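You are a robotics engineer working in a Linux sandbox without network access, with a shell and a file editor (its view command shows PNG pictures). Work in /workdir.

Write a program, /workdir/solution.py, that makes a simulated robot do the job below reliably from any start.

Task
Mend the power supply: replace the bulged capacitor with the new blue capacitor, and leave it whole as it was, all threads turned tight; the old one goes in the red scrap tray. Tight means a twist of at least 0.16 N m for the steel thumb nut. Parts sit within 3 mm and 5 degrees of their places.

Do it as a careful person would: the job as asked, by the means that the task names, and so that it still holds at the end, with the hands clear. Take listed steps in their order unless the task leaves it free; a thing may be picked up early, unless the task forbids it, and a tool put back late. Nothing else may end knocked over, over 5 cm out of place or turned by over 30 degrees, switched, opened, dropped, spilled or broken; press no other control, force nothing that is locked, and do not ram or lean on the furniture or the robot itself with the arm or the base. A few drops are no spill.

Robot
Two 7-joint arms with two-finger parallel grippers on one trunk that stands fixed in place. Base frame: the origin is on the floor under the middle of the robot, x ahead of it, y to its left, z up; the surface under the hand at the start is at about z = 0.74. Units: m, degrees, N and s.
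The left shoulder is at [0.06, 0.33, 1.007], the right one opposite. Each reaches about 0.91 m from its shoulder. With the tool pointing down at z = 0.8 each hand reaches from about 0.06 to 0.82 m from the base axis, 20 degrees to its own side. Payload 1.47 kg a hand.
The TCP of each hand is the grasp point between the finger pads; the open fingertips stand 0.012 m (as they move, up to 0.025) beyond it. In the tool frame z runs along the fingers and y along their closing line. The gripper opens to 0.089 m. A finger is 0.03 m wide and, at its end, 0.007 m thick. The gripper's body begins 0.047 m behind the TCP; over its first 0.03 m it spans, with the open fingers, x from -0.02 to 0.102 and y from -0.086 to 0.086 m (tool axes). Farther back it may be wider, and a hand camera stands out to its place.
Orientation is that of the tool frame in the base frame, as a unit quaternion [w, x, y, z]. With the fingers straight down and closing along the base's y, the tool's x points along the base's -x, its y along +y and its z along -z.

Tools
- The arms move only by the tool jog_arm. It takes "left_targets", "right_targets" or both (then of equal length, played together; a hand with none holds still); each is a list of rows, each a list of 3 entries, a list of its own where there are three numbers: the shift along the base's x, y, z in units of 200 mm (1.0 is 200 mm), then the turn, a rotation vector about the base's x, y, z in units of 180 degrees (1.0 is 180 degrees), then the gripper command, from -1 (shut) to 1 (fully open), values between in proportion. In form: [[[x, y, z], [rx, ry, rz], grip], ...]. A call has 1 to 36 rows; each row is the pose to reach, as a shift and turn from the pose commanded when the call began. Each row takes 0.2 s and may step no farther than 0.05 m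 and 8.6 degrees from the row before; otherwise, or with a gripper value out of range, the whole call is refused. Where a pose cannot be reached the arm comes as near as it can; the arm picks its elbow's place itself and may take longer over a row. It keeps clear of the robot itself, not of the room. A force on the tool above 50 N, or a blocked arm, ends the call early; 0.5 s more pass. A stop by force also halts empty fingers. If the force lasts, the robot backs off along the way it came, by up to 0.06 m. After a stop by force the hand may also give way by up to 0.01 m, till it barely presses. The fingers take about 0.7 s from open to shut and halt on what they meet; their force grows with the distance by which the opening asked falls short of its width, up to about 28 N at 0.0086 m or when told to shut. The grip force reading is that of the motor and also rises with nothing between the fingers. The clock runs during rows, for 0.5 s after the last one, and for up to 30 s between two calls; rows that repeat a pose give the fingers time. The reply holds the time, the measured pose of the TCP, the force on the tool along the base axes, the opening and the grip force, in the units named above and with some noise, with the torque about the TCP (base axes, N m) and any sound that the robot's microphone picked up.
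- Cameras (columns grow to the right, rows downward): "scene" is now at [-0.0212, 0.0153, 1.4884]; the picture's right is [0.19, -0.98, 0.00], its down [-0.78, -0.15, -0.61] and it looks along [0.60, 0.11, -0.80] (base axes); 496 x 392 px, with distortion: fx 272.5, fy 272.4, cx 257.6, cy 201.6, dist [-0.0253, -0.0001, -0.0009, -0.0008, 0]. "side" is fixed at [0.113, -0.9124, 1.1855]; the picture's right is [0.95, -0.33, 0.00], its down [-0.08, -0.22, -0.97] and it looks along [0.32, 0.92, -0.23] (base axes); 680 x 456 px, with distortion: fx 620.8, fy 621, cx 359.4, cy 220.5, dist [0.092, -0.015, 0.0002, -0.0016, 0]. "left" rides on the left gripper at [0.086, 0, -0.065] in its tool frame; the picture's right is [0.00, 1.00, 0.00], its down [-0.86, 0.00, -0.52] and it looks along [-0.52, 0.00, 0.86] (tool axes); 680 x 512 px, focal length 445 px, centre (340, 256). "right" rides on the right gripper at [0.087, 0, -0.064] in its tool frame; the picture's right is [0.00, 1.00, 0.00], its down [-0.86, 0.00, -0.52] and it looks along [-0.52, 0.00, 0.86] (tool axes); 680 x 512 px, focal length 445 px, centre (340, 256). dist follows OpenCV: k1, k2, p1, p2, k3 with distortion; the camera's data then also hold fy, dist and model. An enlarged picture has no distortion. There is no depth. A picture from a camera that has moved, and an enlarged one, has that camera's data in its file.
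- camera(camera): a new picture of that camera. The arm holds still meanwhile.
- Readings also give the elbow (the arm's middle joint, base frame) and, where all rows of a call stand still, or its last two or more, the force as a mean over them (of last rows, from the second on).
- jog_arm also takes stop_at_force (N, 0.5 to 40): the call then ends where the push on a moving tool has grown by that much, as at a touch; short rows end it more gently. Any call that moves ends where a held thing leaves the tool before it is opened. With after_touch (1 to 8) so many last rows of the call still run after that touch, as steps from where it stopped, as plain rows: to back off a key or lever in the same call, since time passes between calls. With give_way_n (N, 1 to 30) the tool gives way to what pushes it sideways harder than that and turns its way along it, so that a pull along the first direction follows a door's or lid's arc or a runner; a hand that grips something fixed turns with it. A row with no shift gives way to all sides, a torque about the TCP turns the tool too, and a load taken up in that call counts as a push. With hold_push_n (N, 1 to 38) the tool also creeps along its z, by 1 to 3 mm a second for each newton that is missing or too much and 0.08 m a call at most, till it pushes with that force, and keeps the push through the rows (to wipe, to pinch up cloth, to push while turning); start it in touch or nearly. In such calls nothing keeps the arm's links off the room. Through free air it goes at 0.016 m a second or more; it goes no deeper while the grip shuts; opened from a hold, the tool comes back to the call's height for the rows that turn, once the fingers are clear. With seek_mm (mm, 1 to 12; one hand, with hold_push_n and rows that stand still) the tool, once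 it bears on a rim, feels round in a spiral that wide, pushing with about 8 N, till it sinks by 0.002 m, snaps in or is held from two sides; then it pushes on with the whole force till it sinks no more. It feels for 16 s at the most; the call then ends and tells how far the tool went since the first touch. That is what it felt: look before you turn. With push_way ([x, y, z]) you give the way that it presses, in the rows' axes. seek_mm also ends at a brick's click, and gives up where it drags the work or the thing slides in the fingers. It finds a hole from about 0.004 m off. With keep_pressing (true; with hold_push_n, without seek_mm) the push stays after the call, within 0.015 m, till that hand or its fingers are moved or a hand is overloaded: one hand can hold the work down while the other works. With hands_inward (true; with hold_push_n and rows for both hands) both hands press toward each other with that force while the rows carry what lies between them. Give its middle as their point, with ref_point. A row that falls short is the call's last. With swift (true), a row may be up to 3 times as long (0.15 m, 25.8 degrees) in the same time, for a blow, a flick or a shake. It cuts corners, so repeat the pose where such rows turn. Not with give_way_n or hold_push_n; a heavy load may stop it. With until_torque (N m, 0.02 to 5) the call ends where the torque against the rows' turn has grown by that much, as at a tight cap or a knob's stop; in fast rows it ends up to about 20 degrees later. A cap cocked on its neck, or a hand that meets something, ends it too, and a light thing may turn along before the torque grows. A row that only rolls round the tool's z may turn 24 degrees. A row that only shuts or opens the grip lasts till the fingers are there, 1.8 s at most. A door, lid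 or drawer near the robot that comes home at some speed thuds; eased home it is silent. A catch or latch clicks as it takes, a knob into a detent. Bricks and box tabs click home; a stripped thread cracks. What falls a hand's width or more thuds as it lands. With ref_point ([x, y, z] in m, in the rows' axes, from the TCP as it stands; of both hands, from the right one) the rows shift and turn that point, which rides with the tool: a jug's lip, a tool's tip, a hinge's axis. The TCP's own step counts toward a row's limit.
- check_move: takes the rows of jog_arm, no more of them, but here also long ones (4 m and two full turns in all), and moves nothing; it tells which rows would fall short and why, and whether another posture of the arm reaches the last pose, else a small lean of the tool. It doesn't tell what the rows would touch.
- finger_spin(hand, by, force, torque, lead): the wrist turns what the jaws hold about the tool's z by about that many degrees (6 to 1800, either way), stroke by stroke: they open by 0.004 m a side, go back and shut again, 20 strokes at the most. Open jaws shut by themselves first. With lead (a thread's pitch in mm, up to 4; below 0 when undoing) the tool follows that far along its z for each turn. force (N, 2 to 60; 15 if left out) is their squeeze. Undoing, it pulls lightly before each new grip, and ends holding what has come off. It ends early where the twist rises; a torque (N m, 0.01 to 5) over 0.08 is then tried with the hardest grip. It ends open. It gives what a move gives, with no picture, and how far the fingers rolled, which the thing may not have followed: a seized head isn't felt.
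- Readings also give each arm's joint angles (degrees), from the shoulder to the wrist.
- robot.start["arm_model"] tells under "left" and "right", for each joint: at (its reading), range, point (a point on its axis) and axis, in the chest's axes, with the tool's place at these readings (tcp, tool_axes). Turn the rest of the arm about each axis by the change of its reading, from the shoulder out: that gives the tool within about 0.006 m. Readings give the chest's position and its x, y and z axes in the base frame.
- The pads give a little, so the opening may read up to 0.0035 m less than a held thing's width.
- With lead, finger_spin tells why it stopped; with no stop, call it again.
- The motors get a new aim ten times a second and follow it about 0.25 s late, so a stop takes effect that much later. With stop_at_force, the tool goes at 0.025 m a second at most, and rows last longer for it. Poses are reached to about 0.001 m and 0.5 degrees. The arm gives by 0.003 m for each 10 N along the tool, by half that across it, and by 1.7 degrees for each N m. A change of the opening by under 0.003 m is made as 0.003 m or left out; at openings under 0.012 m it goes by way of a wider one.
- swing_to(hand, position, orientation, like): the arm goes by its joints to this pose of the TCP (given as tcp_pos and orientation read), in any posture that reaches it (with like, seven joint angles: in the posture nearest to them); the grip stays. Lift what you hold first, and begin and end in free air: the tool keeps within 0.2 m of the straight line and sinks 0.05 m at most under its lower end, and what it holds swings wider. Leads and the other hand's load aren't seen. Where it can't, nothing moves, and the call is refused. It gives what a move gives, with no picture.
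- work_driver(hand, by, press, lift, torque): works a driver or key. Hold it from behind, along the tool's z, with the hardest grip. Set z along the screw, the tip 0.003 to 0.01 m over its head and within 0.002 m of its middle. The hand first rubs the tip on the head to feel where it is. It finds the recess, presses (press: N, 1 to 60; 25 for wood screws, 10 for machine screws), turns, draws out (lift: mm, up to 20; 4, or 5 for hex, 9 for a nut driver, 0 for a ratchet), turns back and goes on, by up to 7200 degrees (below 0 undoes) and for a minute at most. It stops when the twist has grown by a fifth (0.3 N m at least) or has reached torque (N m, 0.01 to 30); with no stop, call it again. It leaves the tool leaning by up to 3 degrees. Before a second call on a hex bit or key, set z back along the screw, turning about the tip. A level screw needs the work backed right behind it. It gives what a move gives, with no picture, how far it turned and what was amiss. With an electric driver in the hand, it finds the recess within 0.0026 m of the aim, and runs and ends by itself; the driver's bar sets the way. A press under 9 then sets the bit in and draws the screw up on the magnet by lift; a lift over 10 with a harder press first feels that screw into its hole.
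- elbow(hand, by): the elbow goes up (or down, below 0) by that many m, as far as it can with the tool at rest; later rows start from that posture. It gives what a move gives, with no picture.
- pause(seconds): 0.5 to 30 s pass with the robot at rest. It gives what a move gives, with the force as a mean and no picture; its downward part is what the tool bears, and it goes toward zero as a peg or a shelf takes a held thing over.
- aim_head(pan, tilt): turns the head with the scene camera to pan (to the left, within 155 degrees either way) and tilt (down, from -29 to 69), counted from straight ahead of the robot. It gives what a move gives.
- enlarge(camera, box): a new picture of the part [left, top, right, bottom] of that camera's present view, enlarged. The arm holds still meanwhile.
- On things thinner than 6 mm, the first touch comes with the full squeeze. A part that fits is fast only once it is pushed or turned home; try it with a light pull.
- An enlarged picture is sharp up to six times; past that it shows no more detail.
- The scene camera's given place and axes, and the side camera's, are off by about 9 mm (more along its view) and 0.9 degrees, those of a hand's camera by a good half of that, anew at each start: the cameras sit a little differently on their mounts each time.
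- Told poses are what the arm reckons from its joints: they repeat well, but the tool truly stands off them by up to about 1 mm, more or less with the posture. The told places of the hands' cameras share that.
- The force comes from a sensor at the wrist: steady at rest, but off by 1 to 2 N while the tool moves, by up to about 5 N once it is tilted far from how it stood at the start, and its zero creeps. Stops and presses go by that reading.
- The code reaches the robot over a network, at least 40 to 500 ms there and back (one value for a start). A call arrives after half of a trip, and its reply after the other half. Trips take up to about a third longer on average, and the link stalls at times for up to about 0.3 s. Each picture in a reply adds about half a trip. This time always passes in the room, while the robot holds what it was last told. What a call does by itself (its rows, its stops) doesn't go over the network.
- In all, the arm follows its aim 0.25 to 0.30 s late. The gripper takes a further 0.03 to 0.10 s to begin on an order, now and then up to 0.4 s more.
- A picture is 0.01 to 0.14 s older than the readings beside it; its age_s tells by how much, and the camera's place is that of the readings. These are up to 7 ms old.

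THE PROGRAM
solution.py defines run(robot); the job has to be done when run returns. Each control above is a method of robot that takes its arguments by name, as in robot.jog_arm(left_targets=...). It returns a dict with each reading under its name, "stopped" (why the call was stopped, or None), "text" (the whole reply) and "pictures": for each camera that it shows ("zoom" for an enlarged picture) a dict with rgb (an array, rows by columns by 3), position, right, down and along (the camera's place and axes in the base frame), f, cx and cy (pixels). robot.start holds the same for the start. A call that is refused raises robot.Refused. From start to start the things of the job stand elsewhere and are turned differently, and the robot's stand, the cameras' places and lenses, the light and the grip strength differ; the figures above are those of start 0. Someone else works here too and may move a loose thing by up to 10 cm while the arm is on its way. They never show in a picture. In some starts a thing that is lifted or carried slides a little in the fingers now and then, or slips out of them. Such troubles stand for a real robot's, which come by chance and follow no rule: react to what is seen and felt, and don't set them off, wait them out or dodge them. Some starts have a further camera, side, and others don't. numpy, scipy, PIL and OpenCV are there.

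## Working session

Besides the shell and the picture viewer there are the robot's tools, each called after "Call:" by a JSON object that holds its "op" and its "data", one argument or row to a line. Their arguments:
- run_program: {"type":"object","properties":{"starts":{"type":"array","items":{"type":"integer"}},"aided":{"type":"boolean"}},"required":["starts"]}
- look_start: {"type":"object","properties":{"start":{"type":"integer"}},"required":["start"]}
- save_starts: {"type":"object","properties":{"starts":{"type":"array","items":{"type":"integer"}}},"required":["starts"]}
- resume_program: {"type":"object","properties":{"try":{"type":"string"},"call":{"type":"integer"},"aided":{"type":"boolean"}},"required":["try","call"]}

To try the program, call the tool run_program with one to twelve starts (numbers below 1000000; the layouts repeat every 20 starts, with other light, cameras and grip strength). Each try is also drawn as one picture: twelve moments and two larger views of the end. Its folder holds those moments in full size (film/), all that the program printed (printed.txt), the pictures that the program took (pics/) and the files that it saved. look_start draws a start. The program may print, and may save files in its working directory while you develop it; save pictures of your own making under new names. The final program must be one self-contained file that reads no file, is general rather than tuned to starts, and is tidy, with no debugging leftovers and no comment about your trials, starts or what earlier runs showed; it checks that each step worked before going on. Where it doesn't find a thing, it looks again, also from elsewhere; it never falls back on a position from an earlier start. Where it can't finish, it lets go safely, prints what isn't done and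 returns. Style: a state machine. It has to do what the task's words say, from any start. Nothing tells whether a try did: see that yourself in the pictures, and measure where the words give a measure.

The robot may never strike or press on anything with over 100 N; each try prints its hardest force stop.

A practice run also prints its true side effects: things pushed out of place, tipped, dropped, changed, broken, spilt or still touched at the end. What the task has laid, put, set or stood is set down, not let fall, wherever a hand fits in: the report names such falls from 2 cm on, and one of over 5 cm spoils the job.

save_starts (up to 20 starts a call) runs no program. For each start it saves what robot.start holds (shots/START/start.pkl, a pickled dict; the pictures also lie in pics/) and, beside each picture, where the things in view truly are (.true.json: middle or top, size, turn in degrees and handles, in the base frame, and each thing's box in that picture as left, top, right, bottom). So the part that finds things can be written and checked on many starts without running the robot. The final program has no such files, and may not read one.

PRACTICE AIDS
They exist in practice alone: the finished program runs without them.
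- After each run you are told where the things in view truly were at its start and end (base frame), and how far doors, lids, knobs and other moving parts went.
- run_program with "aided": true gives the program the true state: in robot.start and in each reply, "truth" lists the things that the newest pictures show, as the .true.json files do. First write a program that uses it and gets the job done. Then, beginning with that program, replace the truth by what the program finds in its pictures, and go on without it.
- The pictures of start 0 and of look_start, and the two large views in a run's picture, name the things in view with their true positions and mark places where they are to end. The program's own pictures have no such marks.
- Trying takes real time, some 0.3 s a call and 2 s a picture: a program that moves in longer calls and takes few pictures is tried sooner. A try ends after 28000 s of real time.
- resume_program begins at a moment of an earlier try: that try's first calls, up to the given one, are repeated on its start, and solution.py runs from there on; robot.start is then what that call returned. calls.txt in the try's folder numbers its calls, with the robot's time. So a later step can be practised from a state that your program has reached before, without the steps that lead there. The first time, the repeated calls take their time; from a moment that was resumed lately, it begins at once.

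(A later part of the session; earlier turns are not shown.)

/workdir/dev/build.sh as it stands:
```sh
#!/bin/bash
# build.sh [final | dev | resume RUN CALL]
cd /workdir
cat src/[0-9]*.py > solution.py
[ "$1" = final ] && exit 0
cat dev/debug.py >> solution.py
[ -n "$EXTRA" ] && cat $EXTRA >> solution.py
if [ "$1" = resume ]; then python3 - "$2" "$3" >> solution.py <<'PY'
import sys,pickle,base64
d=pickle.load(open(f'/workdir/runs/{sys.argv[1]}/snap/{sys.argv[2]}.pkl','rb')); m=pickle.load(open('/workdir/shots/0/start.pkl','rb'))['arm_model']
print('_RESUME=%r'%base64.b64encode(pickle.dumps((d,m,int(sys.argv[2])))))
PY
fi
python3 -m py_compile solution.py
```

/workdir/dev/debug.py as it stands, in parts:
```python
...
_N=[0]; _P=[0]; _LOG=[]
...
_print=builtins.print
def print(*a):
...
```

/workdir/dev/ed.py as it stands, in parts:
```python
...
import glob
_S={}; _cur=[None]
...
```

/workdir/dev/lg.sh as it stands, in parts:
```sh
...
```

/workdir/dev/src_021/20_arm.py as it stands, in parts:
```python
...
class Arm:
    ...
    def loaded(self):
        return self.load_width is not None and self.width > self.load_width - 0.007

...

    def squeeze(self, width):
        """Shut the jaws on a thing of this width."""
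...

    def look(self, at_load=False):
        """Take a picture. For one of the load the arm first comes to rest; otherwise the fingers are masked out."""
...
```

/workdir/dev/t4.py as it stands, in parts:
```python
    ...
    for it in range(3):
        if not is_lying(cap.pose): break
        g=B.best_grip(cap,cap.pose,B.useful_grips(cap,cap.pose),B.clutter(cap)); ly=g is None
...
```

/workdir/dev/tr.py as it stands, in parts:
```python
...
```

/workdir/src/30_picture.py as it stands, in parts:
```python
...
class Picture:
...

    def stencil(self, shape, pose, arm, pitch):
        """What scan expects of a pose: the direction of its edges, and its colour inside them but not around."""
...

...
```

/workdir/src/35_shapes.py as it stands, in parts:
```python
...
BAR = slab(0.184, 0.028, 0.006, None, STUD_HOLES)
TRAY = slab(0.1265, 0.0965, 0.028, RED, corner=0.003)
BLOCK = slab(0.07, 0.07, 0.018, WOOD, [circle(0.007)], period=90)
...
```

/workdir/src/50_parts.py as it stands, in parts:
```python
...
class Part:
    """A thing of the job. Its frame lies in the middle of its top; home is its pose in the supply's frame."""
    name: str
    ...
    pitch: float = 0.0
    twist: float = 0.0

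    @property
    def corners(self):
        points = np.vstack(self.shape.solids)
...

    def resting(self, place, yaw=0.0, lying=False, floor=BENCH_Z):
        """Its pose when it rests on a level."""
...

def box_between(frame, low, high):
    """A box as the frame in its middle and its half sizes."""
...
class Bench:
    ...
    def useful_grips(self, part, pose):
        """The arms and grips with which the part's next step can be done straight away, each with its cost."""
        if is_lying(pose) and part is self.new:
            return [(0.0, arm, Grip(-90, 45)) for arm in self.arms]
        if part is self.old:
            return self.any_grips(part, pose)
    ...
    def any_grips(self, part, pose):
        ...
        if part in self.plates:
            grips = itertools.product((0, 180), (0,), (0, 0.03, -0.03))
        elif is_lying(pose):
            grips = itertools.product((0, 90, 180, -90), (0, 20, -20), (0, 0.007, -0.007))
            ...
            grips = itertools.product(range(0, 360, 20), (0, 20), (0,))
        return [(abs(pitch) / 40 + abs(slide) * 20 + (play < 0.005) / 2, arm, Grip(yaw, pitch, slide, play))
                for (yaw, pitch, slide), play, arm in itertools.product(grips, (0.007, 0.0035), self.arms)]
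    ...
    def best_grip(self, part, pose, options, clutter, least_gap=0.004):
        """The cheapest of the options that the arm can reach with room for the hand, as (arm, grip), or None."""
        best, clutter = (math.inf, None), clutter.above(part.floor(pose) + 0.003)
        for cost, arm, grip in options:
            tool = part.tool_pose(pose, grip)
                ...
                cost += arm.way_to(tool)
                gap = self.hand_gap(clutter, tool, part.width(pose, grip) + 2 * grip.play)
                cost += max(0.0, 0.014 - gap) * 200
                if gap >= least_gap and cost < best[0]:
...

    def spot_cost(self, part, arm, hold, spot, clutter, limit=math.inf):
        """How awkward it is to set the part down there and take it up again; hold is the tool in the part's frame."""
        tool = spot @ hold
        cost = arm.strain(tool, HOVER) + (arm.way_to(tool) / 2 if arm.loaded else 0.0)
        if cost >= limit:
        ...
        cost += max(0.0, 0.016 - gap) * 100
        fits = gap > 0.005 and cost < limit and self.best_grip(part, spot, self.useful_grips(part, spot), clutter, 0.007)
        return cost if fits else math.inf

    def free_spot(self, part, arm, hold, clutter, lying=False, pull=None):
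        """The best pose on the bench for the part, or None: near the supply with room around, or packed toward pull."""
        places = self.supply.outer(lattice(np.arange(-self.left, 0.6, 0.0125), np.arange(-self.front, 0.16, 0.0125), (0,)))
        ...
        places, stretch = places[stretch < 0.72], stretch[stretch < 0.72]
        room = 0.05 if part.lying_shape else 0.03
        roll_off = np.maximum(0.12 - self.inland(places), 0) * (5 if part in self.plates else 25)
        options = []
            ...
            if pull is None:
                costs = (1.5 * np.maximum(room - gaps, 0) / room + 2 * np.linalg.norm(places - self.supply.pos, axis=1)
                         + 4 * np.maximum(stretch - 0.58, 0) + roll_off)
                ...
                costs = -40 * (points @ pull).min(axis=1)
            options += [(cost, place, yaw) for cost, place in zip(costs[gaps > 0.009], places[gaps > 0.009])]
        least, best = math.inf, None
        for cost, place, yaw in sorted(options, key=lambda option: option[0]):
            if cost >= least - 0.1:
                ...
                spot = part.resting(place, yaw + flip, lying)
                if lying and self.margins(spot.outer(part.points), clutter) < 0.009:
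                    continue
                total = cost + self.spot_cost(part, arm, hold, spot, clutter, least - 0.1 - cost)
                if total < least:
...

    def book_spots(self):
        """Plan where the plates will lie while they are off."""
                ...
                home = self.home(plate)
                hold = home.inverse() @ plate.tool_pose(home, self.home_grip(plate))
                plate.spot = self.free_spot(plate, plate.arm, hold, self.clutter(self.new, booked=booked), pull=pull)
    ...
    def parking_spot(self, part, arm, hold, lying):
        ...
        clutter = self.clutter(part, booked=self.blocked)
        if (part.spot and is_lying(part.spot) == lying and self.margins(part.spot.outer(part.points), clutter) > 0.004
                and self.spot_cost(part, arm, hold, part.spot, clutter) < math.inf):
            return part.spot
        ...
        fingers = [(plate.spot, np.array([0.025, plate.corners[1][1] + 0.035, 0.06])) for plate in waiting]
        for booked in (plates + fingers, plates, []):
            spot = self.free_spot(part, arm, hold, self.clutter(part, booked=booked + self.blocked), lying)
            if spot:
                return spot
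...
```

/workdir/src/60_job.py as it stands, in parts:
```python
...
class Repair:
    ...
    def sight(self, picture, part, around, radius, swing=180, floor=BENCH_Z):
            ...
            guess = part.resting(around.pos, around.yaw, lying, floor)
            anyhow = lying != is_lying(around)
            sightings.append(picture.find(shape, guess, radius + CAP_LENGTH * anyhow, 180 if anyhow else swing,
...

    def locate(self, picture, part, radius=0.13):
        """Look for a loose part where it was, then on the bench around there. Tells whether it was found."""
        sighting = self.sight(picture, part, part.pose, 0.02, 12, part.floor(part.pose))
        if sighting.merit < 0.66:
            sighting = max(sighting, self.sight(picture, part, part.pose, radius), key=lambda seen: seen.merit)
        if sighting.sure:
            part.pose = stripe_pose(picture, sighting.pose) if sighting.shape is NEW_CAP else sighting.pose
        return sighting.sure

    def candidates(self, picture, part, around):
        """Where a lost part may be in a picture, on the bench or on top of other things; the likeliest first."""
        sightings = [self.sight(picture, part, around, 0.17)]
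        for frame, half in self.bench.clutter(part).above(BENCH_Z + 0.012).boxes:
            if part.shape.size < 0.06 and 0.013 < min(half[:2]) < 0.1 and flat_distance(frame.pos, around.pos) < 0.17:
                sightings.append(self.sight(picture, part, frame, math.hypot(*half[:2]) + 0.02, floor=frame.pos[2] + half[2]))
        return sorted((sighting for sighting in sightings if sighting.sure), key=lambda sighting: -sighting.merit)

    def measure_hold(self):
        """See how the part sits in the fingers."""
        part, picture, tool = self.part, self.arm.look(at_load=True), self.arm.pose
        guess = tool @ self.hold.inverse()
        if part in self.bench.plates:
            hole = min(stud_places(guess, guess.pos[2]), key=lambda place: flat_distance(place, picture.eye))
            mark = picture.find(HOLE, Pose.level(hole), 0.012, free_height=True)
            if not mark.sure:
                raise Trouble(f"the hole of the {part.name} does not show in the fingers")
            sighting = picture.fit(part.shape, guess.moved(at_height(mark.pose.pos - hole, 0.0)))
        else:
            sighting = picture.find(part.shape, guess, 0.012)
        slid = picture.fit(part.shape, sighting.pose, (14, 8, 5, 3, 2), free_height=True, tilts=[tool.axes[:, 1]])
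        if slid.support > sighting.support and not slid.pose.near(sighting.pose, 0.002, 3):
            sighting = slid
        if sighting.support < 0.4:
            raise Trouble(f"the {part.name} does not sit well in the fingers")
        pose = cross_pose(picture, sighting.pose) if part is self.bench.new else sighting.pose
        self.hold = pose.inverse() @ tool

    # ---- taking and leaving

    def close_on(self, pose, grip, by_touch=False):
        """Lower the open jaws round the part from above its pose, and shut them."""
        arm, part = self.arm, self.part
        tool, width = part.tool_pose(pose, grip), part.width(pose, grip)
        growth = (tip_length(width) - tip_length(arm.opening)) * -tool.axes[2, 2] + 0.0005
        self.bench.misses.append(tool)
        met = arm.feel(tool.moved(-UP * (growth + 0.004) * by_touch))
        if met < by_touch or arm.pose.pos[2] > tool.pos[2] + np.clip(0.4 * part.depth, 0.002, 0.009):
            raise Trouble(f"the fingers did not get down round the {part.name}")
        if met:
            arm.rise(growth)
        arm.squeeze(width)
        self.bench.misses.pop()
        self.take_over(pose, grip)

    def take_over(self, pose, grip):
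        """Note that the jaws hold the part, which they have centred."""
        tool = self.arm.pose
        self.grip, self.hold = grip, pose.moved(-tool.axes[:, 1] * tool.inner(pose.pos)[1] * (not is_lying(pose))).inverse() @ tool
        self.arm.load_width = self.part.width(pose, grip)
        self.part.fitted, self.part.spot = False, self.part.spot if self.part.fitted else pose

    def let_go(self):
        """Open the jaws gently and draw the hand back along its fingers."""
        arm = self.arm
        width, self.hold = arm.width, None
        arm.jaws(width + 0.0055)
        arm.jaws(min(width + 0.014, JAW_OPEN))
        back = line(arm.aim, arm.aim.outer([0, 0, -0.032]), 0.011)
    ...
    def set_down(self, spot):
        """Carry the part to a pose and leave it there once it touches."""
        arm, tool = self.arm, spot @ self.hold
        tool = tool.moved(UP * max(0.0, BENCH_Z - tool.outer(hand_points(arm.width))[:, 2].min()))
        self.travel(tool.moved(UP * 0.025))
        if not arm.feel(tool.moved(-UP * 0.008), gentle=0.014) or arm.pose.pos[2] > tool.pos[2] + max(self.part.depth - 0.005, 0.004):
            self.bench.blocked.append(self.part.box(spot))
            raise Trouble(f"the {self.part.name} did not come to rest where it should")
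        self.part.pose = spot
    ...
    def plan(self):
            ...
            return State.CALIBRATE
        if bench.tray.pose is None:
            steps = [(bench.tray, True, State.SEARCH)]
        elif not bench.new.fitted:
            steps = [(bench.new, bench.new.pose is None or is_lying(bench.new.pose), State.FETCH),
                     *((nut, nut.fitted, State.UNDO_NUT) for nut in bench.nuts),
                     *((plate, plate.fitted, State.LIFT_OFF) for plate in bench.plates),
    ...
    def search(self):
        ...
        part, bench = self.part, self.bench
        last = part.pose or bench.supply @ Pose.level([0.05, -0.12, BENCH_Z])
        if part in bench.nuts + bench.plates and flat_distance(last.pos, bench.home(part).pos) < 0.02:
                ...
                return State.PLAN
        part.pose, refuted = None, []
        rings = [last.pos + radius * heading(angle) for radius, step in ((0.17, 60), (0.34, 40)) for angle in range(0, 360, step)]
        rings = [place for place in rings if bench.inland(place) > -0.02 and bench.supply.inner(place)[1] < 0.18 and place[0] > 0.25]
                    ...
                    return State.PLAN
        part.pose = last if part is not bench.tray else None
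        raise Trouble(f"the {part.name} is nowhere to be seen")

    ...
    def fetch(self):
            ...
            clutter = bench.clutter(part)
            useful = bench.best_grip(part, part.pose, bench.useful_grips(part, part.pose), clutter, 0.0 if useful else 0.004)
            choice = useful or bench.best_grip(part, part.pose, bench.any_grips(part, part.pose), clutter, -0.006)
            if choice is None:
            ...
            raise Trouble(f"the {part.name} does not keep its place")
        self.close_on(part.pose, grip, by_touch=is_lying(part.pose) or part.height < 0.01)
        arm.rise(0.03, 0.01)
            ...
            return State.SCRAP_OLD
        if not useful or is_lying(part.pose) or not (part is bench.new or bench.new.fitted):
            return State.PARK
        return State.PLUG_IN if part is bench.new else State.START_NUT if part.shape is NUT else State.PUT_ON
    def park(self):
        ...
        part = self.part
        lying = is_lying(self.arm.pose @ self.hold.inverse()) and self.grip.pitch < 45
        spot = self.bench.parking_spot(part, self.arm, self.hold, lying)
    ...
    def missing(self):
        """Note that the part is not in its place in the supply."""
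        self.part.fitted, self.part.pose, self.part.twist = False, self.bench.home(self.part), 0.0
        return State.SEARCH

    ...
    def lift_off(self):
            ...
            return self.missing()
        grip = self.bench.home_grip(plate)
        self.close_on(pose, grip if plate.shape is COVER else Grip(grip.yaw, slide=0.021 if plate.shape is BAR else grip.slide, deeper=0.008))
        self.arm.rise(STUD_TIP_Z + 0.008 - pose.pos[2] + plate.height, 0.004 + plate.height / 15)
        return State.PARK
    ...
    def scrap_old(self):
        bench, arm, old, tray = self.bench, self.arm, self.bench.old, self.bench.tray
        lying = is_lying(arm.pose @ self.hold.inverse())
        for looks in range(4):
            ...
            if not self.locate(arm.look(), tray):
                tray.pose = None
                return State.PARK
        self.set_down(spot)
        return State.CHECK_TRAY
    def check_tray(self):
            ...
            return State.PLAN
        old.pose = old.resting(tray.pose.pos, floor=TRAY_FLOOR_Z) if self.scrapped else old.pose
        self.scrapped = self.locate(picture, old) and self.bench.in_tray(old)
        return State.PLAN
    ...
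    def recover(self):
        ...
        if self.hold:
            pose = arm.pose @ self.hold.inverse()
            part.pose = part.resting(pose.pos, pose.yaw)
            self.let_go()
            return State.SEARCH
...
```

View /workdir/dev/v.png

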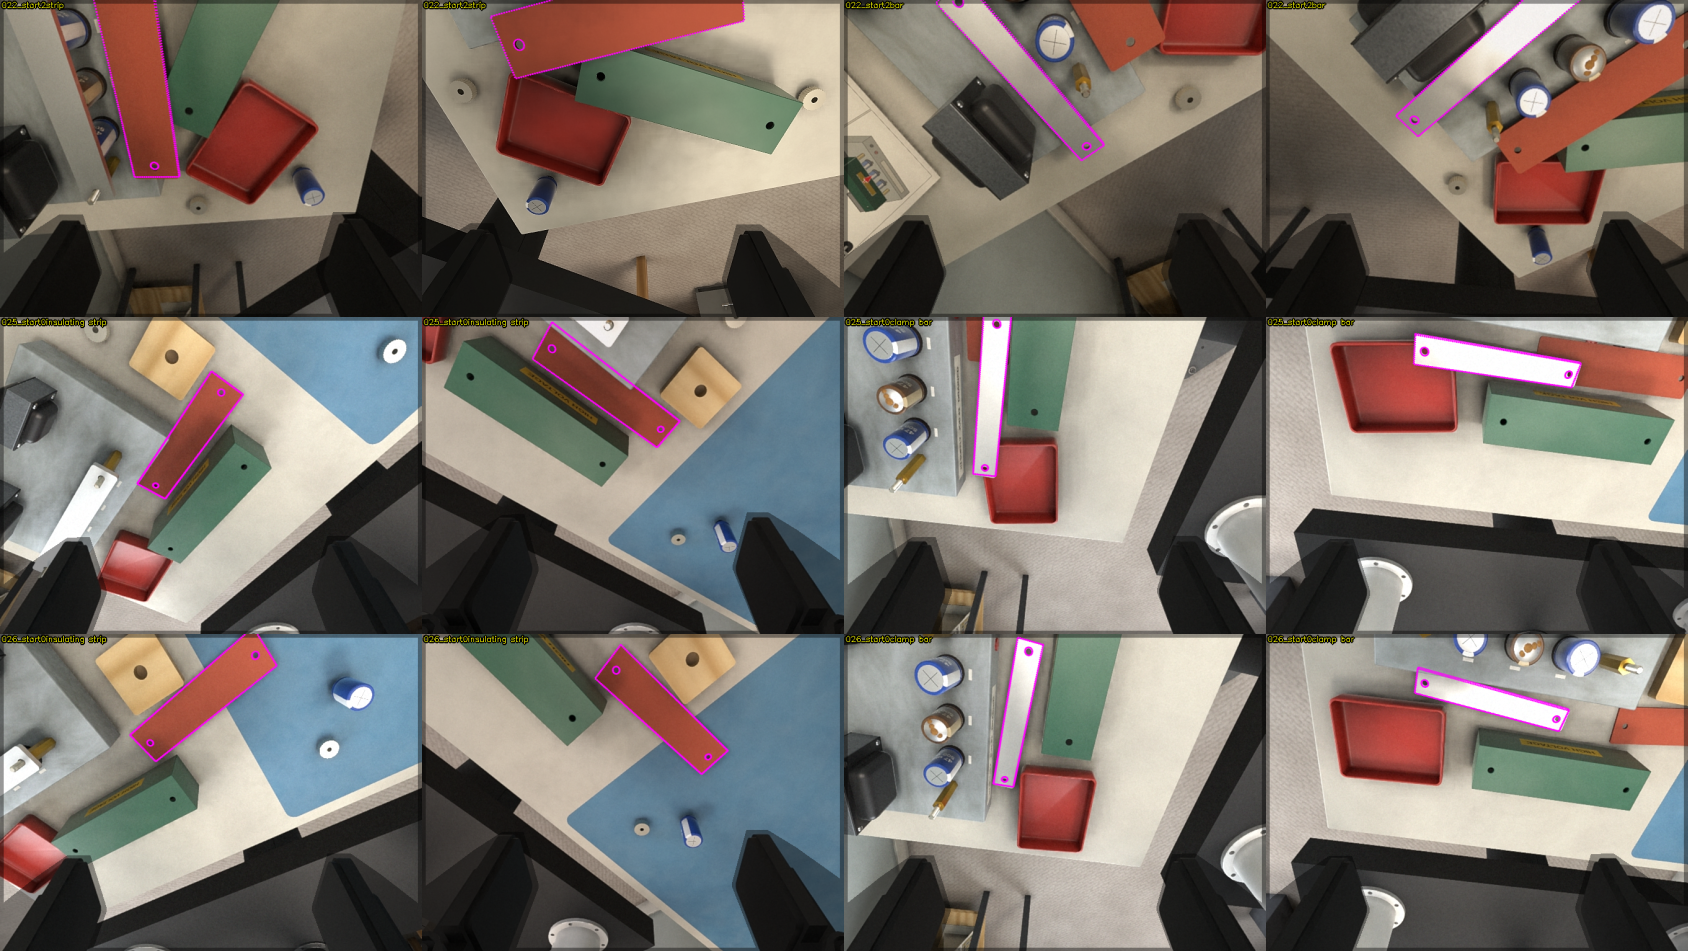

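```bash
cd /workdir; PYTHONPATH=dev python3 - <<'E'
from ed import *
f('30')
rep('''    def stencil(self, shape, pose, arm, pitch):''','''    def find_askew(self, other, shape, centre, radius):
        """Sightings of a plate at any height and tilt, from this and another picture of the same place."""
        def settle(picture, pose, **options):
            return picture.fit(shape, pose, (16, 10, 6, 3, 2), free_height=True, tilts=pose.axes.T[:2], **options)

        singles = []
        for picture in (self, other):
            peaks = [peak for z in BENCH_Z + np.arange(0.005, 0.13, 0.025)
                     for peak in picture.scan(shape, Pose.level(at_height(centre, z)), radius, 180, count=3, coarse=0.003)]
            singles += [settle(picture, pose) for _, pose in sorted(peaks, key=lambda peak: -peak[0])[:8]]
        return [settle(self, single.pose, also=[other]) for single in sorted(singles, key=lambda single: -single.merit)[:10]]

    def stencil(self, shape, pose, arm, pitch):''')
f('20')
rep("self.width > self.load_width - 0.007","self.width > max(self.load_width - 0.007, 0.002)")
between("    def squeeze(self, width):","    def look(self",'''    def squeeze(self, least, most):
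        """Shut the jaws on a thing whose width lies in this range."""
        self.jaws(0.0)
        if not max(least - 0.005, 0.002) < self.width < most + 0.003:
            raise Trouble(f"the {self.side} jaws stand at {self.width * 1000:.0f} mm, not at {most * 1000:.0f}")

''')
f('50')
rep('''    twist: float = 0.0

''','''    twist: float = 0.0
    refuted: tuple = ()

''')
between("    def resting(self","def box_between",'''    def lies(self, pose):
        """Whether it is a round thing on its side."""
        return bool(self.lying_shape) and pose.axes[2, 2] < 0.5

    def askew(self, pose):
        """Whether it is a plate that does not lie flat on the bench."""
        return self.shape in PLATES and not pose.near(self.resting(pose.pos, pose.yaw), 0.001, 1)

    @property
    def astray(self):
        """Whether it is loose and not known to rest on the bare bench."""
        return not self.fitted and (self.pose is None or self.askew(self.pose) or self.floor(self.pose) > BENCH_Z + 0.002)

    def resting(self, place, yaw=0.0, lying=False, floor=BENCH_Z):
        """Its pose when it rests on a level."""
        if lying:
            return Pose(at_height(place, floor + CAP_RADIUS), turn(UP * yaw) @ LYING)
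        return Pose.level(at_height(place, floor + self.height), yaw)

    def width(self, pose, grip):
        """Its size along the closing line of the jaws."""
        if self.lies(pose):
            return CAP_LENGTH if grip.yaw % 180 == 0 else 2 * CAP_RADIUS
        roll = math.asin(abs(pose.axes[2, 1]))
        return 2 * self.corners[1][1] * math.cos(roll) + self.height * math.sin(roll)

    def tool_pose(self, pose, grip):
        """The tool's pose for a grip: its axis runs through the part, its fingers end at the part's depth."""
        width, axes = self.width(pose, grip), tool_axes(pose.yaw + grip.yaw, grip.pitch)
        if self.lies(pose):
            point = pose.outer([0, 0, -(CAP_LENGTH if width == CAP_LENGTH else CAP_LENGTH - PLUG_LENGTH) / 2])
            point, below = point - heading(pose.yaw + grip.yaw) * grip.slide, CAP_RADIUS - 0.0006
        else:
            point = pose.outer(-heading(grip.yaw) * grip.slide - UP * self.depth / 2)
            below = np.abs(pose.axes[2]) @ [0, self.corners[1][1], self.depth / 2] + grip.deeper
        slant = math.radians(abs(grip.pitch))
        return Pose(point - axes[:, 2] * (tip_length(width) - (below - 0.015 * math.sin(slant)) / math.cos(slant)), axes)


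''')
rep('''        if is_lying(pose) and part is self.new:
            return [(0.0, arm, Grip(-90, 45)) for arm in self.arms]
''','''        if part.lies(pose) and part is self.new:
            return [(0.0, arm, Grip(-90, 45)) for arm in self.arms]
''')
rep('''            grips = itertools.product((0, 180), (0,), (0, 0.03, -0.03))
        elif is_lying(pose):''','''            grips = itertools.product((0, 180), (0, 20), np.linspace(-0.08, 0.08, 17))
        elif part.lies(pose):''')
rep("return [(abs(pitch) / 40 + abs(slide) * 20 + (play","return [(abs(pitch) / 40 + abs(slide) * 15 + (play")
rep('''        best, clutter = (math.inf, None), clutter.above(part.floor(pose) + 0.003)
''','''        best = math.inf, None
''')
rep('''                gap = self.hand_gap(clutter, tool, part.width(pose, grip) + 2 * grip.play)
''','''                opening = part.width(pose, grip) + 2 * grip.play
                gap = self.hand_gap(clutter.above(tool.outer(hand_points(opening))[:, 2].min() + 0.003), tool, opening)
''')
rep("is_lying(part.spot) == lying","part.lies(part.spot) == lying")
f('35')
rep('''TRAY = slab(''','''PLATES = COVER, STRIP, BAR
TRAY = slab(''')
f('60')
rep("anyhow = lying != is_lying(around)","anyhow = lying != part.lies(around)")
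between("    def locate(self","    def measure_hold",'''    def locate(self, picture, part, radius=0.13):
        """Look for a loose part where it was, then on the bench around there. Tells whether it was found."""
        if part.askew(part.pose):
            picture.screen = self.bench.clutter(part)
            sighting = picture.find(part.shape, part.pose, 0.012)
            found = sighting.merit > 0.4
        else:
            sighting = self.sight(picture, part, part.pose, 0.02, 12, part.floor(part.pose))
            if sighting.merit < 0.66:
                sighting = max(sighting, self.sight(picture, part, part.pose, radius), key=lambda seen: seen.merit)
            found = sighting.sure
        if found:
            part.pose = stripe_pose(picture, sighting.pose) if sighting.shape is NEW_CAP else sighting.pose
        else:
            part.refuted += (part.pose,)
        return found

    def candidates(self, pictures, part, around):
        """The poses that a lost part may have in two pictures, on the bench or on other things; the likeliest first."""
        others = self.bench.clutter(part)
        if part.shape in PLATES:
            for picture in pictures:
                picture.screen = others
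            sightings = pictures[0].find_askew(pictures[1], part.shape, around.pos, 0.16)
            best = max(sightings, key=lambda sighting: sighting.merit)
            flat = pictures[0].fit(part.shape, part.resting(best.pose.pos, best.pose.yaw), also=pictures[1:])
            sightings = [flat] if flat.merit > best.merit - 0.08 and flat.pose.near(best.pose, 0.006, 15) else sightings
            sightings = [sighting for sighting in sightings if sighting.merit > 0.48]
        else:
            tops = [(frame, math.hypot(*half[:2]) + 0.02, frame.pos[2] + half[2]) for frame, half in others.above(BENCH_Z + 0.012).boxes
                    if part is not self.bench.tray and 0.013 < min(half[:2]) < 0.1 and flat_distance(frame.pos, around.pos) < 0.17]
            sightings = [self.sight(picture, part, frame, radius, floor=floor)
                         for picture in pictures for frame, radius, floor in [(around, 0.17, BENCH_Z), *tops]]
            sightings = [sighting for sighting in sightings if sighting.sure]
        return [sighting.pose for sighting in sorted(sightings, key=lambda sighting: -sighting.merit)
                if sum(sighting.pose.near(pose, 0.008, 180) for pose in part.refuted) < 1 + (sighting.merit > 0.7)]

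''')
between("    def close_on(self","    def let_go",'''    def close_on(self, pose, grip, by_touch=False):
        """Lower the open jaws round the part from above its pose, and shut them. A fallen plate is gripped deep."""
        arm, part = self.arm, self.part
        tool, width, askew = part.tool_pose(pose, grip), part.width(pose, grip), not part.fitted and part.askew(pose)
        growth = (tip_length(width) - tip_length(arm.opening)) * -tool.axes[2, 2] + 0.0005
        shortfall = 0.004 + abs(pose.axes[2, 1]) * 0.01 if askew else np.clip(0.4 * part.depth, 0.002, 0.009) + grip.deeper
        self.bench.misses.append(tool)
        met = arm.feel(tool.moved(-UP * (0.009 if askew else (growth + 0.004) * by_touch)), gentle=0.016 if askew else 0.008)
        if met < (by_touch and not askew) or arm.pose.pos[2] > tool.pos[2] + shortfall:
            raise Trouble(f"the fingers did not get down round the {part.name}")
        if met:
            arm.rise(growth)
        full_width = 2 * part.corners[1][1]
        arm.squeeze(*((min(part.height, full_width), math.hypot(part.height, full_width)) if askew else (width, width)))
        self.bench.misses.pop()
        self.take_over(pose, grip)

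    def take_over(self, pose, grip):
        """Note that the jaws hold the part, which they have centred; a plate that they hold flat they have levelled."""
        arm, part, tool = self.arm, self.part, self.arm.pose
        part.fitted, part.spot, part.refuted = False, part.spot if part.fitted or part.astray else pose, ()
        if not part.lies(pose):
            roll = math.degrees(math.asin(pose.axes[2, 1]))
            held = math.copysign(min(math.degrees(math.acos(min((arm.width + 0.002) / 2 / part.corners[1][1], 1))), 35), roll)
            pose = pose.moved(-tool.axes[:, 1] * tool.inner(pose.pos)[1], pose.axes[:, 0] * (held * (part.shape in PLATES) - roll))
        self.grip, self.hold, arm.load_width = grip, pose.inverse() @ tool, arm.width

''')
rep('''        tool = tool.moved(UP * max(0.0, BENCH_Z - tool.outer(hand_points(arm.width))[:, 2].min()))
        self.travel(tool.moved(UP * 0.025))
        if not arm.feel(tool.moved(-UP * 0.008), gentle=0.014) or arm.pose.pos[2] > tool.pos[2] + max(self.part.depth - 0.005, 0.004):''',
'''        tool = tool.moved(UP * max(0.0, BENCH_Z - tool.outer(hand_points(arm.width))[:, 2].min()))
        doubt = 0.02 if self.part.shape in PLATES and self.part.pose and self.part.askew(self.part.pose) else 0.0
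        self.travel(tool.moved(UP * (0.025 + doubt)))
        met = arm.feel(tool.moved(-UP * (0.008 + doubt / 2)), gentle=0.014 + 1.5 * doubt)
        if not met or arm.pose.pos[2] > tool.pos[2] + max(self.part.depth - 0.005, 0.004) + doubt:''')
rep('''        if bench.tray.pose is None:
            steps = [(bench.tray, True, State.SEARCH)]
        elif not bench.new.fitted:
            steps = [(bench.new, bench.new.pose is None or is_lying(bench.new.pose), State.FETCH),
''','''        strays = [part for part in (*bench.plates, *bench.nuts, bench.new) if part.astray]
        if bench.tray.pose is None:
            steps = [(bench.tray, True, State.SEARCH)]
        elif strays:
            steps = [(min(strays, key=lambda part: self.troubles[State.SEARCH, part] + self.troubles[State.FETCH, part]), True, State.FETCH)]
        elif not bench.new.fitted:
            steps = [(bench.new, bench.new.lies(bench.new.pose), State.FETCH),
''')
between("        part.pose, refuted = None, []\n","        raise Trouble(f\"the {part.name} is nowhere",'''        rings = [last.pos + radius * heading(angle) for radius, step in ((0.02, 360), (0.18, 60), (0.36, 40))
                 for angle in range(0, 360, step)]
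        rings = [place for place in rings if bench.inland(place) > -0.02 and bench.supply.inner(place)[1] < 0.18 and place[0] > 0.25]
        part.pose, pictures = None, []
        for place in [last.pos, *rings]:
            pictures = [self.look_at(at_height(place, BENCH_Z + 0.03), BENCH_Z + 0.27, afresh) for afresh in (bool(pictures), True)]
            part.pose = next(iter(self.candidates(pictures, part, Pose.level(place, last.yaw))), None)
            if part.pose:
                return State.PLAN
''')
rep('''            useful = bench.best_grip(part, part.pose, bench.useful_grips(part, part.pose), clutter, 0.0 if useful else 0.004)
''','''            options = [] if part.astray else bench.useful_grips(part, part.pose)
            useful = bench.best_grip(part, part.pose, options, clutter, 0.0 if useful else 0.004)
''')
rep("bench.any_grips(part, part.pose), clutter, -0.006)","bench.any_grips(part, part.pose), clutter, -0.003)")
rep('''by_touch=is_lying(part.pose) or part.height < 0.01)''','''by_touch=part.lies(part.pose) or part.height < 0.01)''')
rep("if not useful or is_lying(part.pose) or","if not useful or part.lies(part.pose) or")
rep("lying = is_lying(self.arm.pose @ self.hold.inverse()) and","lying = part.lies(self.arm.pose @ self.hold.inverse()) and")
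rep("lying = is_lying(arm.pose @ self.hold.inverse())","lying = old.lies(arm.pose @ self.hold.inverse())")
save()
E
grep -n "is_lying" src/*.py; sed -i 's/is_lying(cap.pose)/cap.lies(cap.pose)/' dev/t4.py
cat > dev/x_drop.py <<'E'

# stress test: drop the held part at random points of its carry; the program has to recover
import random
_rng=random.Random(os.urandom(8))
_DROP=dict(__DROP__)   # part-name fragment -> how many drops
_travel0=Repair.travel
def _travel(J,goal,opening=None):
    key=J.hold and J.part and next((k for k,n in _DROP.items() if k in J.part.name and n>0),None)
    arm=J.arm
    if not key or flat_distance(arm.aim.pos,goal.pos)<.06 or (J.part.pose and J.part.shape in PLATES and J.part.askew(J.part.pose) and _rng.random()<.7): return _travel0(J,goal,opening)
    got=[]; arm.follow=lambda path,**k: got.append(path)
    try: _travel0(J,goal)
    except Trouble: pass
    del arm.follow
    path=got[0]; S=J.bench.supply
    ok=[i for i,p in enumerate(path[:33]) if abs(S.inner(p.pos)[0])<.17 and -.09<S.inner(p.pos)[1]<.17 and flat_distance(p.pos,arm.aim.pos)>.015]
    if not ok: return _travel0(J,goal,opening)
    _DROP[key]-=1; k=_rng.choice(ok); o=arm.aim; rows=[]; path=path+[path[-1]]*3
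    for i,p in enumerate(path[:k+3]):
        rows.append([((p.pos-o.pos)/.2).tolist(),(turn_between(o.axes,p.axes)/180).tolist(),-1 if i<k+1 else 2*(arm.width+.007)/JAW_OPEN-1])
    J.link.call('jog_arm',**{arm.side+'_targets':rows}); arm.opening=arm.width; arm.load_width=None; arm.reckon(arm.pose,True)
    t=[x for x in J.link.call('camera',camera='scene').get('truth',[]) if J.part.name.split()[-1] in x['name'] and 'centre' in x]
    t=min(t,key=lambda x:flat_distance(x['centre'],path[k].pos)) if t else None
    _print(_N[0],'DROP',J.part.name,t and (S.inner(t['centre']).round(3),round(wrap(t['yaw']-S.yaw)),t['tilt']))
    raise Trouble('')
Repair.travel=_travel; Repair.MOST_TROUBLES=9; Repair.MOST_VISITS=30
_STOP=__STOP__
_plan0=Repair.plan
def _plan(J):
    s=_plan0(J)
    return State.DONE if s.name in _STOP and not any(_DROP.values()) or s.name=='START_NUT' else s
Repair.plan=_plan
E
cat > dev/stress.sh <<'E'
#!/bin/bash
# stress.sh RUN CALL "strip=2,bar=2" "('FIND_OLD',)"
cd /workdir; sed "s/__DROP__/$3/; s/__STOP__/$4/" dev/x_drop.py > dev/x_tmp.py; EXTRA=dev/x_tmp.py dev/build.sh resume $1 $2
E
chmod +x dev/stress.sh; dev/build.sh resume 022_start2 163; ls runs/022_start2/snap
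```

```text
151.pkl
163.pkl
208.pkl
243.pkl
260.pkl
282.pkl
31.pkl
312.pkl
340.pkl
368.pkl
381.pkl
44.pkl
57.pkl
88.pkl
```

```bash
cd /workdir; PYTHONPATH=dev python3 - <<'E'
from ed import *
f('50')
rep('''    refuted: tuple = ()

''','''    last: Pose = None
    refuted: tuple = ()

''')
rep('''    """A thing of the job. Its frame lies in the middle of its top; home is its pose in the supply's frame."""''','''    """A thing of the job. Its frame lies in the middle of its top.

    home is its pose in the supply's frame, pose where it lies loose, spot where it is to be set down. While it is
    lost it has no pose: last is where it went missing, and refuted holds the poses where it turned out not to be.
    """''')
rep('''    def lies(self, pose):''','''    def lose(self, pose):
        self.fitted, self.pose, self.last, self.twist = False, None, pose, 0.0

    def lies(self, pose):''')
f('60')
rep('''            part.refuted += (part.pose,)
''','''            part.refuted += (part.pose,)
            part.lose(part.pose)
''')
rep("last = part.pose or bench.supply","last = part.last or bench.supply")
rep("        part.pose, pictures = None, []\n","        pictures = []\n")
rep("        part.pose = last if part is not bench.tray else None\n","")
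rep("        self.part.fitted, self.part.pose, self.part.twist = False, self.bench.home(self.part), 0.0\n","        self.part.lose(self.bench.home(self.part))\n")
rep('''                tray.pose = None
                return State.PARK''','''                return State.PARK''')
rep('''            tray.pose = None
            return State.PLAN
''','''            return State.PLAN
''')
rep('''        old.pose = old.resting(tray.pose.pos, floor=TRAY_FLOOR_Z) if self.scrapped else old.pose
''','''        old.pose = old.pose or old.resting(tray.pose.pos, floor=TRAY_FLOOR_Z)
''')
rep('''            pose = arm.pose @ self.hold.inverse()
            part.pose = part.resting(pose.pos, pose.yaw)
''','''            part.lose(arm.pose @ self.hold.inverse())
''')
save()
E
dev/build.sh resume 022_start2 163
```

```text
Traceback (most recent call last):
  File "<stdin>", line 25, in <module>
  File "/workdir/dev/ed.py", line 7, in rep
    s=_S[_cur[0]]; assert s.count(a)==count,(a,s.count(a)); _S[_cur[0]]=s.replace(a,b)
                          ^^^^^^^^^^^^^^^^^
AssertionError: ('        part.pose = last if part is not bench.tray else None\n', 0)
```

Call:
{"op": "resume_program", "data": {
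  "try": "022_start2",
  "call": 163,
  "aided": true
}}

```text
start 2: the program ran to its end; ended at 580 s after 26 calls; force stops 0; side effects: none; picture: runs/027_start2/film.png
truly, at the start (base frame, m): green capacitor cover middle [0.658, 0.042, 0.821], turned -45.0 degrees; blue capacitor middle [0.713, -0.123, 0.753], turned -180.0 degrees; steel thumb nut middle [0.6, 0.1, 0.858], turned -45.0 degrees; steel thumb nut middle [0.716, -0.016, 0.858], turned -45.0 degrees; red scrap tray top [0.487, 0.008, 0.744], turned -81.0 degrees; red scrap tray middle [0.487, 0.008, 0.754], turned -81.0 degrees
truly, at the end (base frame, m): aluminium clamp bar middle [0.658, 0.042, 0.841], turned -45.0 degrees; red insulating strip middle [0.464, -0.121, 0.742], turned -45.0 degrees; green capacitor cover middle [0.596, -0.077, 0.77], turned -75.0 degrees; blue capacitor middle [0.625, 0.075, 0.811], turned -45.0 degrees; blue capacitor middle [0.402, -0.004, 0.767], turned -161.0 degrees; blue capacitor middle [0.69, 0.01, 0.811], turned -45.0 degrees; steel thumb nut middle [0.471, 0.12, 0.747], turned -19.0 degrees; steel thumb nut middle [0.659, -0.207, 0.747], turned 24.0 degrees; bulged capacitor middle [0.658, 0.042, 0.811], turned -45.0 degrees; red scrap tray top [0.487, 0.008, 0.744], turned -81.0 degrees
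178 park: there is no room for the clamp bar
179 park: there is no room for the clamp bar
180 park: there is no room for the clamp bar
181 park: there is no room for the clamp bar
182 park: there is no room for the clamp bar
189 Not done: the new capacitor is not in its place; the cover is not in its place; the insulating strip is not in its place; the clamp bar is not in its place; the left thumb nut is not in its place; the right thumb nut is not in its place; the left thumb nut is not known to be tight; the right thumb nut is not known to be tight; the bulged capacitor is not in the scrap tray
```

```bash
cd /workdir; W=200 dev/lg.sh 027 163 180; PYTHONPATH=dev python3 - <<'E'
from ed import *
f('50')
rep('''    refuted: tuple = ()

''','''    last: Pose = None
    refuted: tuple = ()

''')
rep('''    """A thing of the job. Its frame lies in the middle of its top; home is its pose in the supply's frame."""''','''    """A thing of the job. Its frame lies in the middle of its top.

    home is its pose in the supply's frame, pose where it lies loose, spot where it is to be set down. While it is
    lost it has no pose: last is where it went missing, and refuted holds the poses where it turned out not to be.
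    """''')
rep('''    def lies(self, pose):''','''    def lose(self, pose):
        self.fitted, self.pose, self.last, self.twist = False, None, pose, 0.0

    def lies(self, pose):''')
rep('''        tool = spot @ hold
        cost = arm.strain(tool, HOVER) +''','''        tool = on_bench(spot @ hold)
        cost = arm.strain(tool, HOVER) +''')
rep('''def box_between(''','''def on_bench(tool):
    """The tool's pose, raised as far as it takes to keep the fingertips out of the bench."""
    return tool.moved(UP * max(0.0, BENCH_Z - 0.001 - tool.outer(hand_points(0.04))[:, 2].min()))


def box_between(''')
rep('''    def book_spots(self):''','''    def lifting_grip(self, plate):
        """On the studs there is room to grip a thin plate deep; for the bar it lies between the capacitors."""
        grip = self.home_grip(plate)
        return Grip(grip.yaw, slide=0.021 if plate.shape is BAR else grip.slide, deeper=0.008 * (plate.shape is not COVER))

    def book_spots(self):''')
rep("plate.tool_pose(home, self.home_grip(plate))","plate.tool_pose(home, self.lifting_grip(plate))")
f('60')
rep('''            part.refuted += (part.pose,)
''','''            part.refuted += (part.pose,)
            part.lose(part.pose)
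''')
rep("last = part.pose or bench.supply","last = part.last or bench.supply")
rep("        part.pose, pictures = None, []\n","        pictures = []\n")
rep("        self.part.fitted, self.part.pose, self.part.twist = False, self.bench.home(self.part), 0.0\n","        self.part.lose(self.bench.home(self.part))\n")
rep('''                tray.pose = None
                return State.PARK''','''                return State.PARK''')
rep('''            tray.pose = None
            return State.PLAN
''','''            return State.PLAN
''')
rep('''        old.pose = old.resting(tray.pose.pos, floor=TRAY_FLOOR_Z) if self.scrapped else old.pose
''','''        old.pose = old.pose or old.resting(tray.pose.pos, floor=TRAY_FLOOR_Z)
''')
rep('''            pose = arm.pose @ self.hold.inverse()
            part.pose = part.resting(pose.pos, pose.yaw)
''','''            part.lose(arm.pose @ self.hold.inverse())
''')
between("        grip = self.bench.home_grip(plate)\n        self.close_on(pose, grip if","        self.arm.rise(STUD_TIP_Z + 0.008","        self.close_on(pose, self.bench.lifting_grip(plate))\n")
rep('''        arm, tool = self.arm, spot @ self.hold
        tool = tool.moved(UP * max(0.0, BENCH_Z - tool.outer(hand_points(arm.width))[:, 2].min()))
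''','''        arm, tool = self.arm, on_bench(spot @ self.hold)
''')
save()
E
cd dev; cat > t23.py <<'E'
from t21 import *
B=bench_of('/workdir/runs/027_start2',sorted(int(os.path.basename(s)[:-4]) for s in glob.glob('/workdir/runs/027_start2/snap/*'))[-1]); p=B.plates[2]; print(p.spot and B.supply.inner(p.spot.pos))
home=B.home(p); p.fitted=False
for g in (B.home_grip(p),B.lifting_grip(p)):
    hold=home.inverse()@p.tool_pose(home,g); c=B.clutter(p)
    print(g,B.margins(p.spot.outer(p.points),c),B.hand_gap(c,on_bench(p.spot@hold),.042),B.spot_cost(p,p.arm,hold,p.spot,c),B.best_grip(p,p.spot,B.useful_grips(p,p.spot),c,0.007))
E
python3 t23.py
```

```text
 164 t=502.9 l n=4 d=[ 66.4 120.7 61.6] r=30.0 sw p=[0.6654 0.0352 0.932 ] y=135.0 l=[0. 0.1] F=[0.1, 0.5, -0.1] Tz=0.0 w=0.0616 g=0.0 J7=-19 
 165 camera 'left'
 fit STRIP pic165 r=0.01 [0.656 0.0434 0.8481] d=[-0.7 0.6 0.1] yaw=-45.04 sup=0.90 seen=0.60 tint=1.00 OK 0.3s
 166 t=509.0 l n=12 d=[ -0.8 0.1 -72.7] r=0.1 saf p=[0.6647 0.0348 0.8592] y=135.0 l=[0. 0.1] F=[0.6, -0.1, -0.5] Tz=-0.01 w=0.0616 g=0.1 J7=-19 
 167 t=511.1 l n=1 d=[0. 0. 0.] r=0.0 p=[0.6648 0.0349 0.8596] y=135.0 l=[0. 0.1] F=[0.3, 0.0, -0.3] Tz=0.01 w=0.0468 g=28.2 J7=-19 
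 168 t=513.3 l n=6 d=[ 0. 0. 24.] r=0.0 p=[0.665 0.0342 0.8837] y=135.0 l=[0. 0.1] F=[0.3, 0.3, -0.7] Tz=-0.01 w=0.0468 g=27.4 J7=-19 
== park insulating strip (call 168, t=513)
 169 t=516.9 l n=13 d=[-192.7 -162.1 -95.3] r=0.1 p=[ 0.4725 -0.1276 0.7889] y=135.0 l=[ 0. -0.] F=[0.3, -0.1, -0.6] Tz=0.0 w=0.0468 g=28.2 J7=4 
 170 t=520.5 l n=14 d=[ -0.1 0. -33.1] r=0.0 saf p=[ 0.472 -0.1279 0.7631] y=135.0 l=[0. 0.1] F=[0.2, 0.1, 0.2] Tz=0.0 w=0.0468 g=27.9 J7=4 STOP 10
 171 t=521.8 l n=1 d=[0. 0. 0.] r=0.0 p=[ 0.472 -0.1279 0.7631] y=135.0 l=[0. 0.1] F=[0.7, 0.1, 0.1] Tz=0.0 w=0.0528 g=0.0 J7=4 
 172 t=523.2 l n=1 d=[0. 0. 0.] r=0.0 p=[ 0.4721 -0.1279 0.7631] y=135.0 l=[0. 0.1] F=[0.4, 0.1, 0.1] Tz=0.0 w=0.0608 g=0.1 J7=4 
 173 t=525.2 l n=5 d=[ 0.1 -0. 65. ] r=0.0 p=[ 0.4717 -0.1272 0.8274] y=135.0 l=[0. 0.1] F=[0.3, 0.2, -0.2] Tz=0.0 w=0.0608 g=0.0 J7=4 
== lift_off clamp bar (call 173, t=525)
 174 t=527.6 l n=7 d=[193.3 161.8 100.7] r=0.1 sw p=[0.6653 0.0336 0.9293] y=135.0 l=[-0.1 0.1] F=[0.6, -0.1, -0.2] Tz=-0.01 w=0.0416 g=0.0 J7=-19 
 175 camera 'left'
 fit BAR pic175 r=0.01 [0.6562 0.0434 0.8449] d=[-0.5 0.6 0.9] yaw=-45.02 sup=0.83 seen=0.61 tint=1.00 OK 0.2s
 176 t=533.7 l n=12 d=[ 5.8 -5.5 -73.4] r=0.1 saf p=[0.6713 0.0286 0.8554] y=135.0 l=[0. 0.1] F=[0.4, 0.4, -0.2] Tz=0.0 w=0.0416 g=0.1 J7=-19 
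 177 t=535.3 l n=1 d=[0. 0. 0.] r=0.0 p=[0.6712 0.0286 0.8555] y=135.0 l=[0. 0.1] F=[0.2, 0.2, -0.4] Tz=0.0 w=0.0276 g=28.1 J7=-19 
 178 t=537.8 l n=7 d=[ 0. 0. 30.] r=0.0 p=[0.6707 0.0287 0.8854] y=135.0 l=[ 0. -0.] F=[0.2, 0.3, -1.1] Tz=-0.01 w=0.0276 g=27.6 J7=-19 
== park clamp bar (call 178, t=538)
PRINT park: there is no room for the clamp bar
== recover clamp bar (call 178, t=538)
 179 t=543.2 l n=9 d=[ 0. 0. 20.] r=0.0 saf p=[0.671 0.0286 0.9049] y=135.0 l=[0. 0.1] F=[0.3, 0.2, -1.2] Tz=0.0 w=0.0276 g=28.2 J7=-19 
== park clamp bar (call 179, t=543)
PRINT park: there is no room for the clamp bar
== recover clamp bar (call 179, t=543)
 180 t=548.6 l n=9 d=[ 0. 0. 20.] r=0.0 saf p=[0.6713 0.0286 0.9256] y=135.0 l=[ 0. -0.] F=[0.1, 0.2, -1.1] Tz=0.0 w=0.0276 g=28.0 J7=-19 
== park clamp bar (call 180, t=549)
PRINT park: there is no room for the clamp bar
== recover clamp bar (call 180, t=549)
[-0.1975  0.0615  0.746 ]
Grip(yaw=180, pitch=0.0, slide=0.012, play=0.007, deeper=0.0) 0.01649999999999996 0.00850000000000007 1.119064865078343 (<off.Arm object at 0x7f15d26b41a0>, Grip(yaw=180, pitch=0.0, slide=0.012, play=0.007, deeper=0.0))
Grip(yaw=180, pitch=0.0, slide=0.021, play=0.007, deeper=0.008) 0.01649999999999996 0.00939379120459346 1.0151314159121405 (<off.Arm object at 0x7f15d26b41a0>, Grip(yaw=180, pitch=0.0, slide=0.012, play=0.007, deeper=0.0))
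```

```bash
cd /workdir; python3 dev/slides.py 027; python3 dev/tr.py 027 strip 163 173; PYTHONPATH=dev python3 - <<'E'
from ed import *
f('50')
rep('''    def spot_cost(self, part, arm, hold, spot, clutter, limit=math.inf):''','''    def spot_cost(self, part, arm, hold, spot, clutter, room, limit=math.inf):''')
rep('''        fits = gap > 0.005 and cost < limit and self.best_grip(part, spot, self.useful_grips(part, spot), clutter, 0.007)''',
'''        fits = gap > room - 0.004 and cost < limit and self.best_grip(part, spot, self.useful_grips(part, spot), clutter, room - 0.002)''')
rep('''    def free_spot(self, part, arm, hold, clutter, lying=False, pull=None):
        """The best pose on the bench for the part, or None: near the supply with room around, or packed toward pull."""''',
'''    def free_spot(self, part, arm, hold, clutter, lying=False, pull=None, room=0.009):
        """The best pose on the bench with so much room around, or None: near the supply, or packed toward pull."""''')
rep("        room = 0.05 if part.lying_shape else 0.03\n","        ample = 0.05 if part.lying_shape else 0.03\n")
rep("np.maximum(room - gaps, 0) / room","np.maximum(ample - gaps, 0) / ample")
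rep("zip(costs[gaps > 0.009], places[gaps > 0.009])","zip(costs[gaps > room], places[gaps > room])")
rep("clutter) < 0.009:","clutter) < room:")
rep("spot, clutter, least - 0.1 - cost)","spot, clutter, room, least - 0.1 - cost)")
rep("part.spot, clutter) < math.inf):","part.spot, clutter, 0.007) < math.inf):")
rep('''        for booked in (plates + fingers, plates, []):
            spot = self.free_spot(part, arm, hold, self.clutter(part, booked=booked + self.blocked), lying)
''','''        for booked, room in ((plates + fingers, 0.009), (plates, 0.009), (plates, 0.006), ([], 0.009), ([], 0.005)):
            spot = self.free_spot(part, arm, hold, self.clutter(part, booked=booked + self.blocked), lying, room=room)
''')
save()
E
dev/stress.sh 022_start2 163 "strip=2,bar=2" "('FIND_OLD',)"
```

```text
027_start2
  169 slide park insulating strip  [-0.9 -0.2  3.2] tilt 1->1
164 jog_arm []
165 camera [[[0.658, 0.042, 0.846], -45.0, 0, [0.844, 0.848]]]
167 jog_arm [[[0.657, 0.042, 0.846], -45.0, 1, [0.844, 0.849]]]
168 jog_arm [[[0.657, 0.041, 0.87], -45.0, 1, [0.868, 0.873]]]
169 jog_arm [[[0.464, -0.12, 0.772], -45.0, 1, [0.768, 0.776]]]
170 jog_arm [[[0.464, -0.121, 0.747], -45.0, 1, [0.742, 0.751]]]
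171 jog_arm [[[0.464, -0.121, 0.742], -45.0, 0, [0.74, 0.744]]]
```

Call:
{"op": "resume_program", "data": {
  "try": "022_start2",
  "call": 163,
  "aided": true
}}

```text
start 2: the program ran to its end; ended at 1207 s after 275 calls; force stops 0; side effects: none; picture: runs/028_start2/film.png
truly, at the start (base frame, m): green capacitor cover middle [0.658, 0.042, 0.821], turned -45.0 degrees; blue capacitor middle [0.713, -0.123, 0.753], turned -180.0 degrees; steel thumb nut middle [0.6, 0.1, 0.858], turned -45.0 degrees; steel thumb nut middle [0.716, -0.016, 0.858], turned -45.0 degrees; red scrap tray top [0.487, 0.008, 0.744], turned -81.0 degrees; red scrap tray middle [0.487, 0.008, 0.754], turned -81.0 degrees
truly, at the end (base frame, m): aluminium clamp bar middle [0.657, 0.043, 0.841], turned 135.0 degrees; red insulating strip middle [0.658, 0.043, 0.846], turned -45.0 degrees; green capacitor cover middle [0.658, 0.042, 0.821], turned -45.0 degrees; blue capacitor middle [0.625, 0.075, 0.811], turned -45.0 degrees; blue capacitor middle [0.658, 0.042, 0.81], turned -45.0 degrees; blue capacitor middle [0.69, 0.01, 0.811], turned -45.0 degrees; steel thumb nut middle [0.599, 0.1, 0.858], turned 94.0 degrees; steel thumb nut middle [0.715, -0.016, 0.858], turned -15.0 degrees; bulged capacitor middle [0.487, 0.007, 0.771], turned -60.0 degrees; red scrap tray top [0.487, 0.008, 0.744], turned -81.0 degrees
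170 DROP insulating strip (array([-0.006, -0.086,  0.802]), -1, 0)
170 park: 
199 DROP clamp bar (array([-0.204,  0.031,  0.743]), -63, 0)
199 park: 
251 DROP clamp bar (array([-0.201,  0.034,  0.743]), -69, 0)
251 put_on: 
282 DROP insulating strip (array([0.001, 0.001, 0.846]), 0, 0)
282 put_on: 
438 The supply is mended: left thumb nut 0.26 N m, right thumb nut 0.24 N m
```

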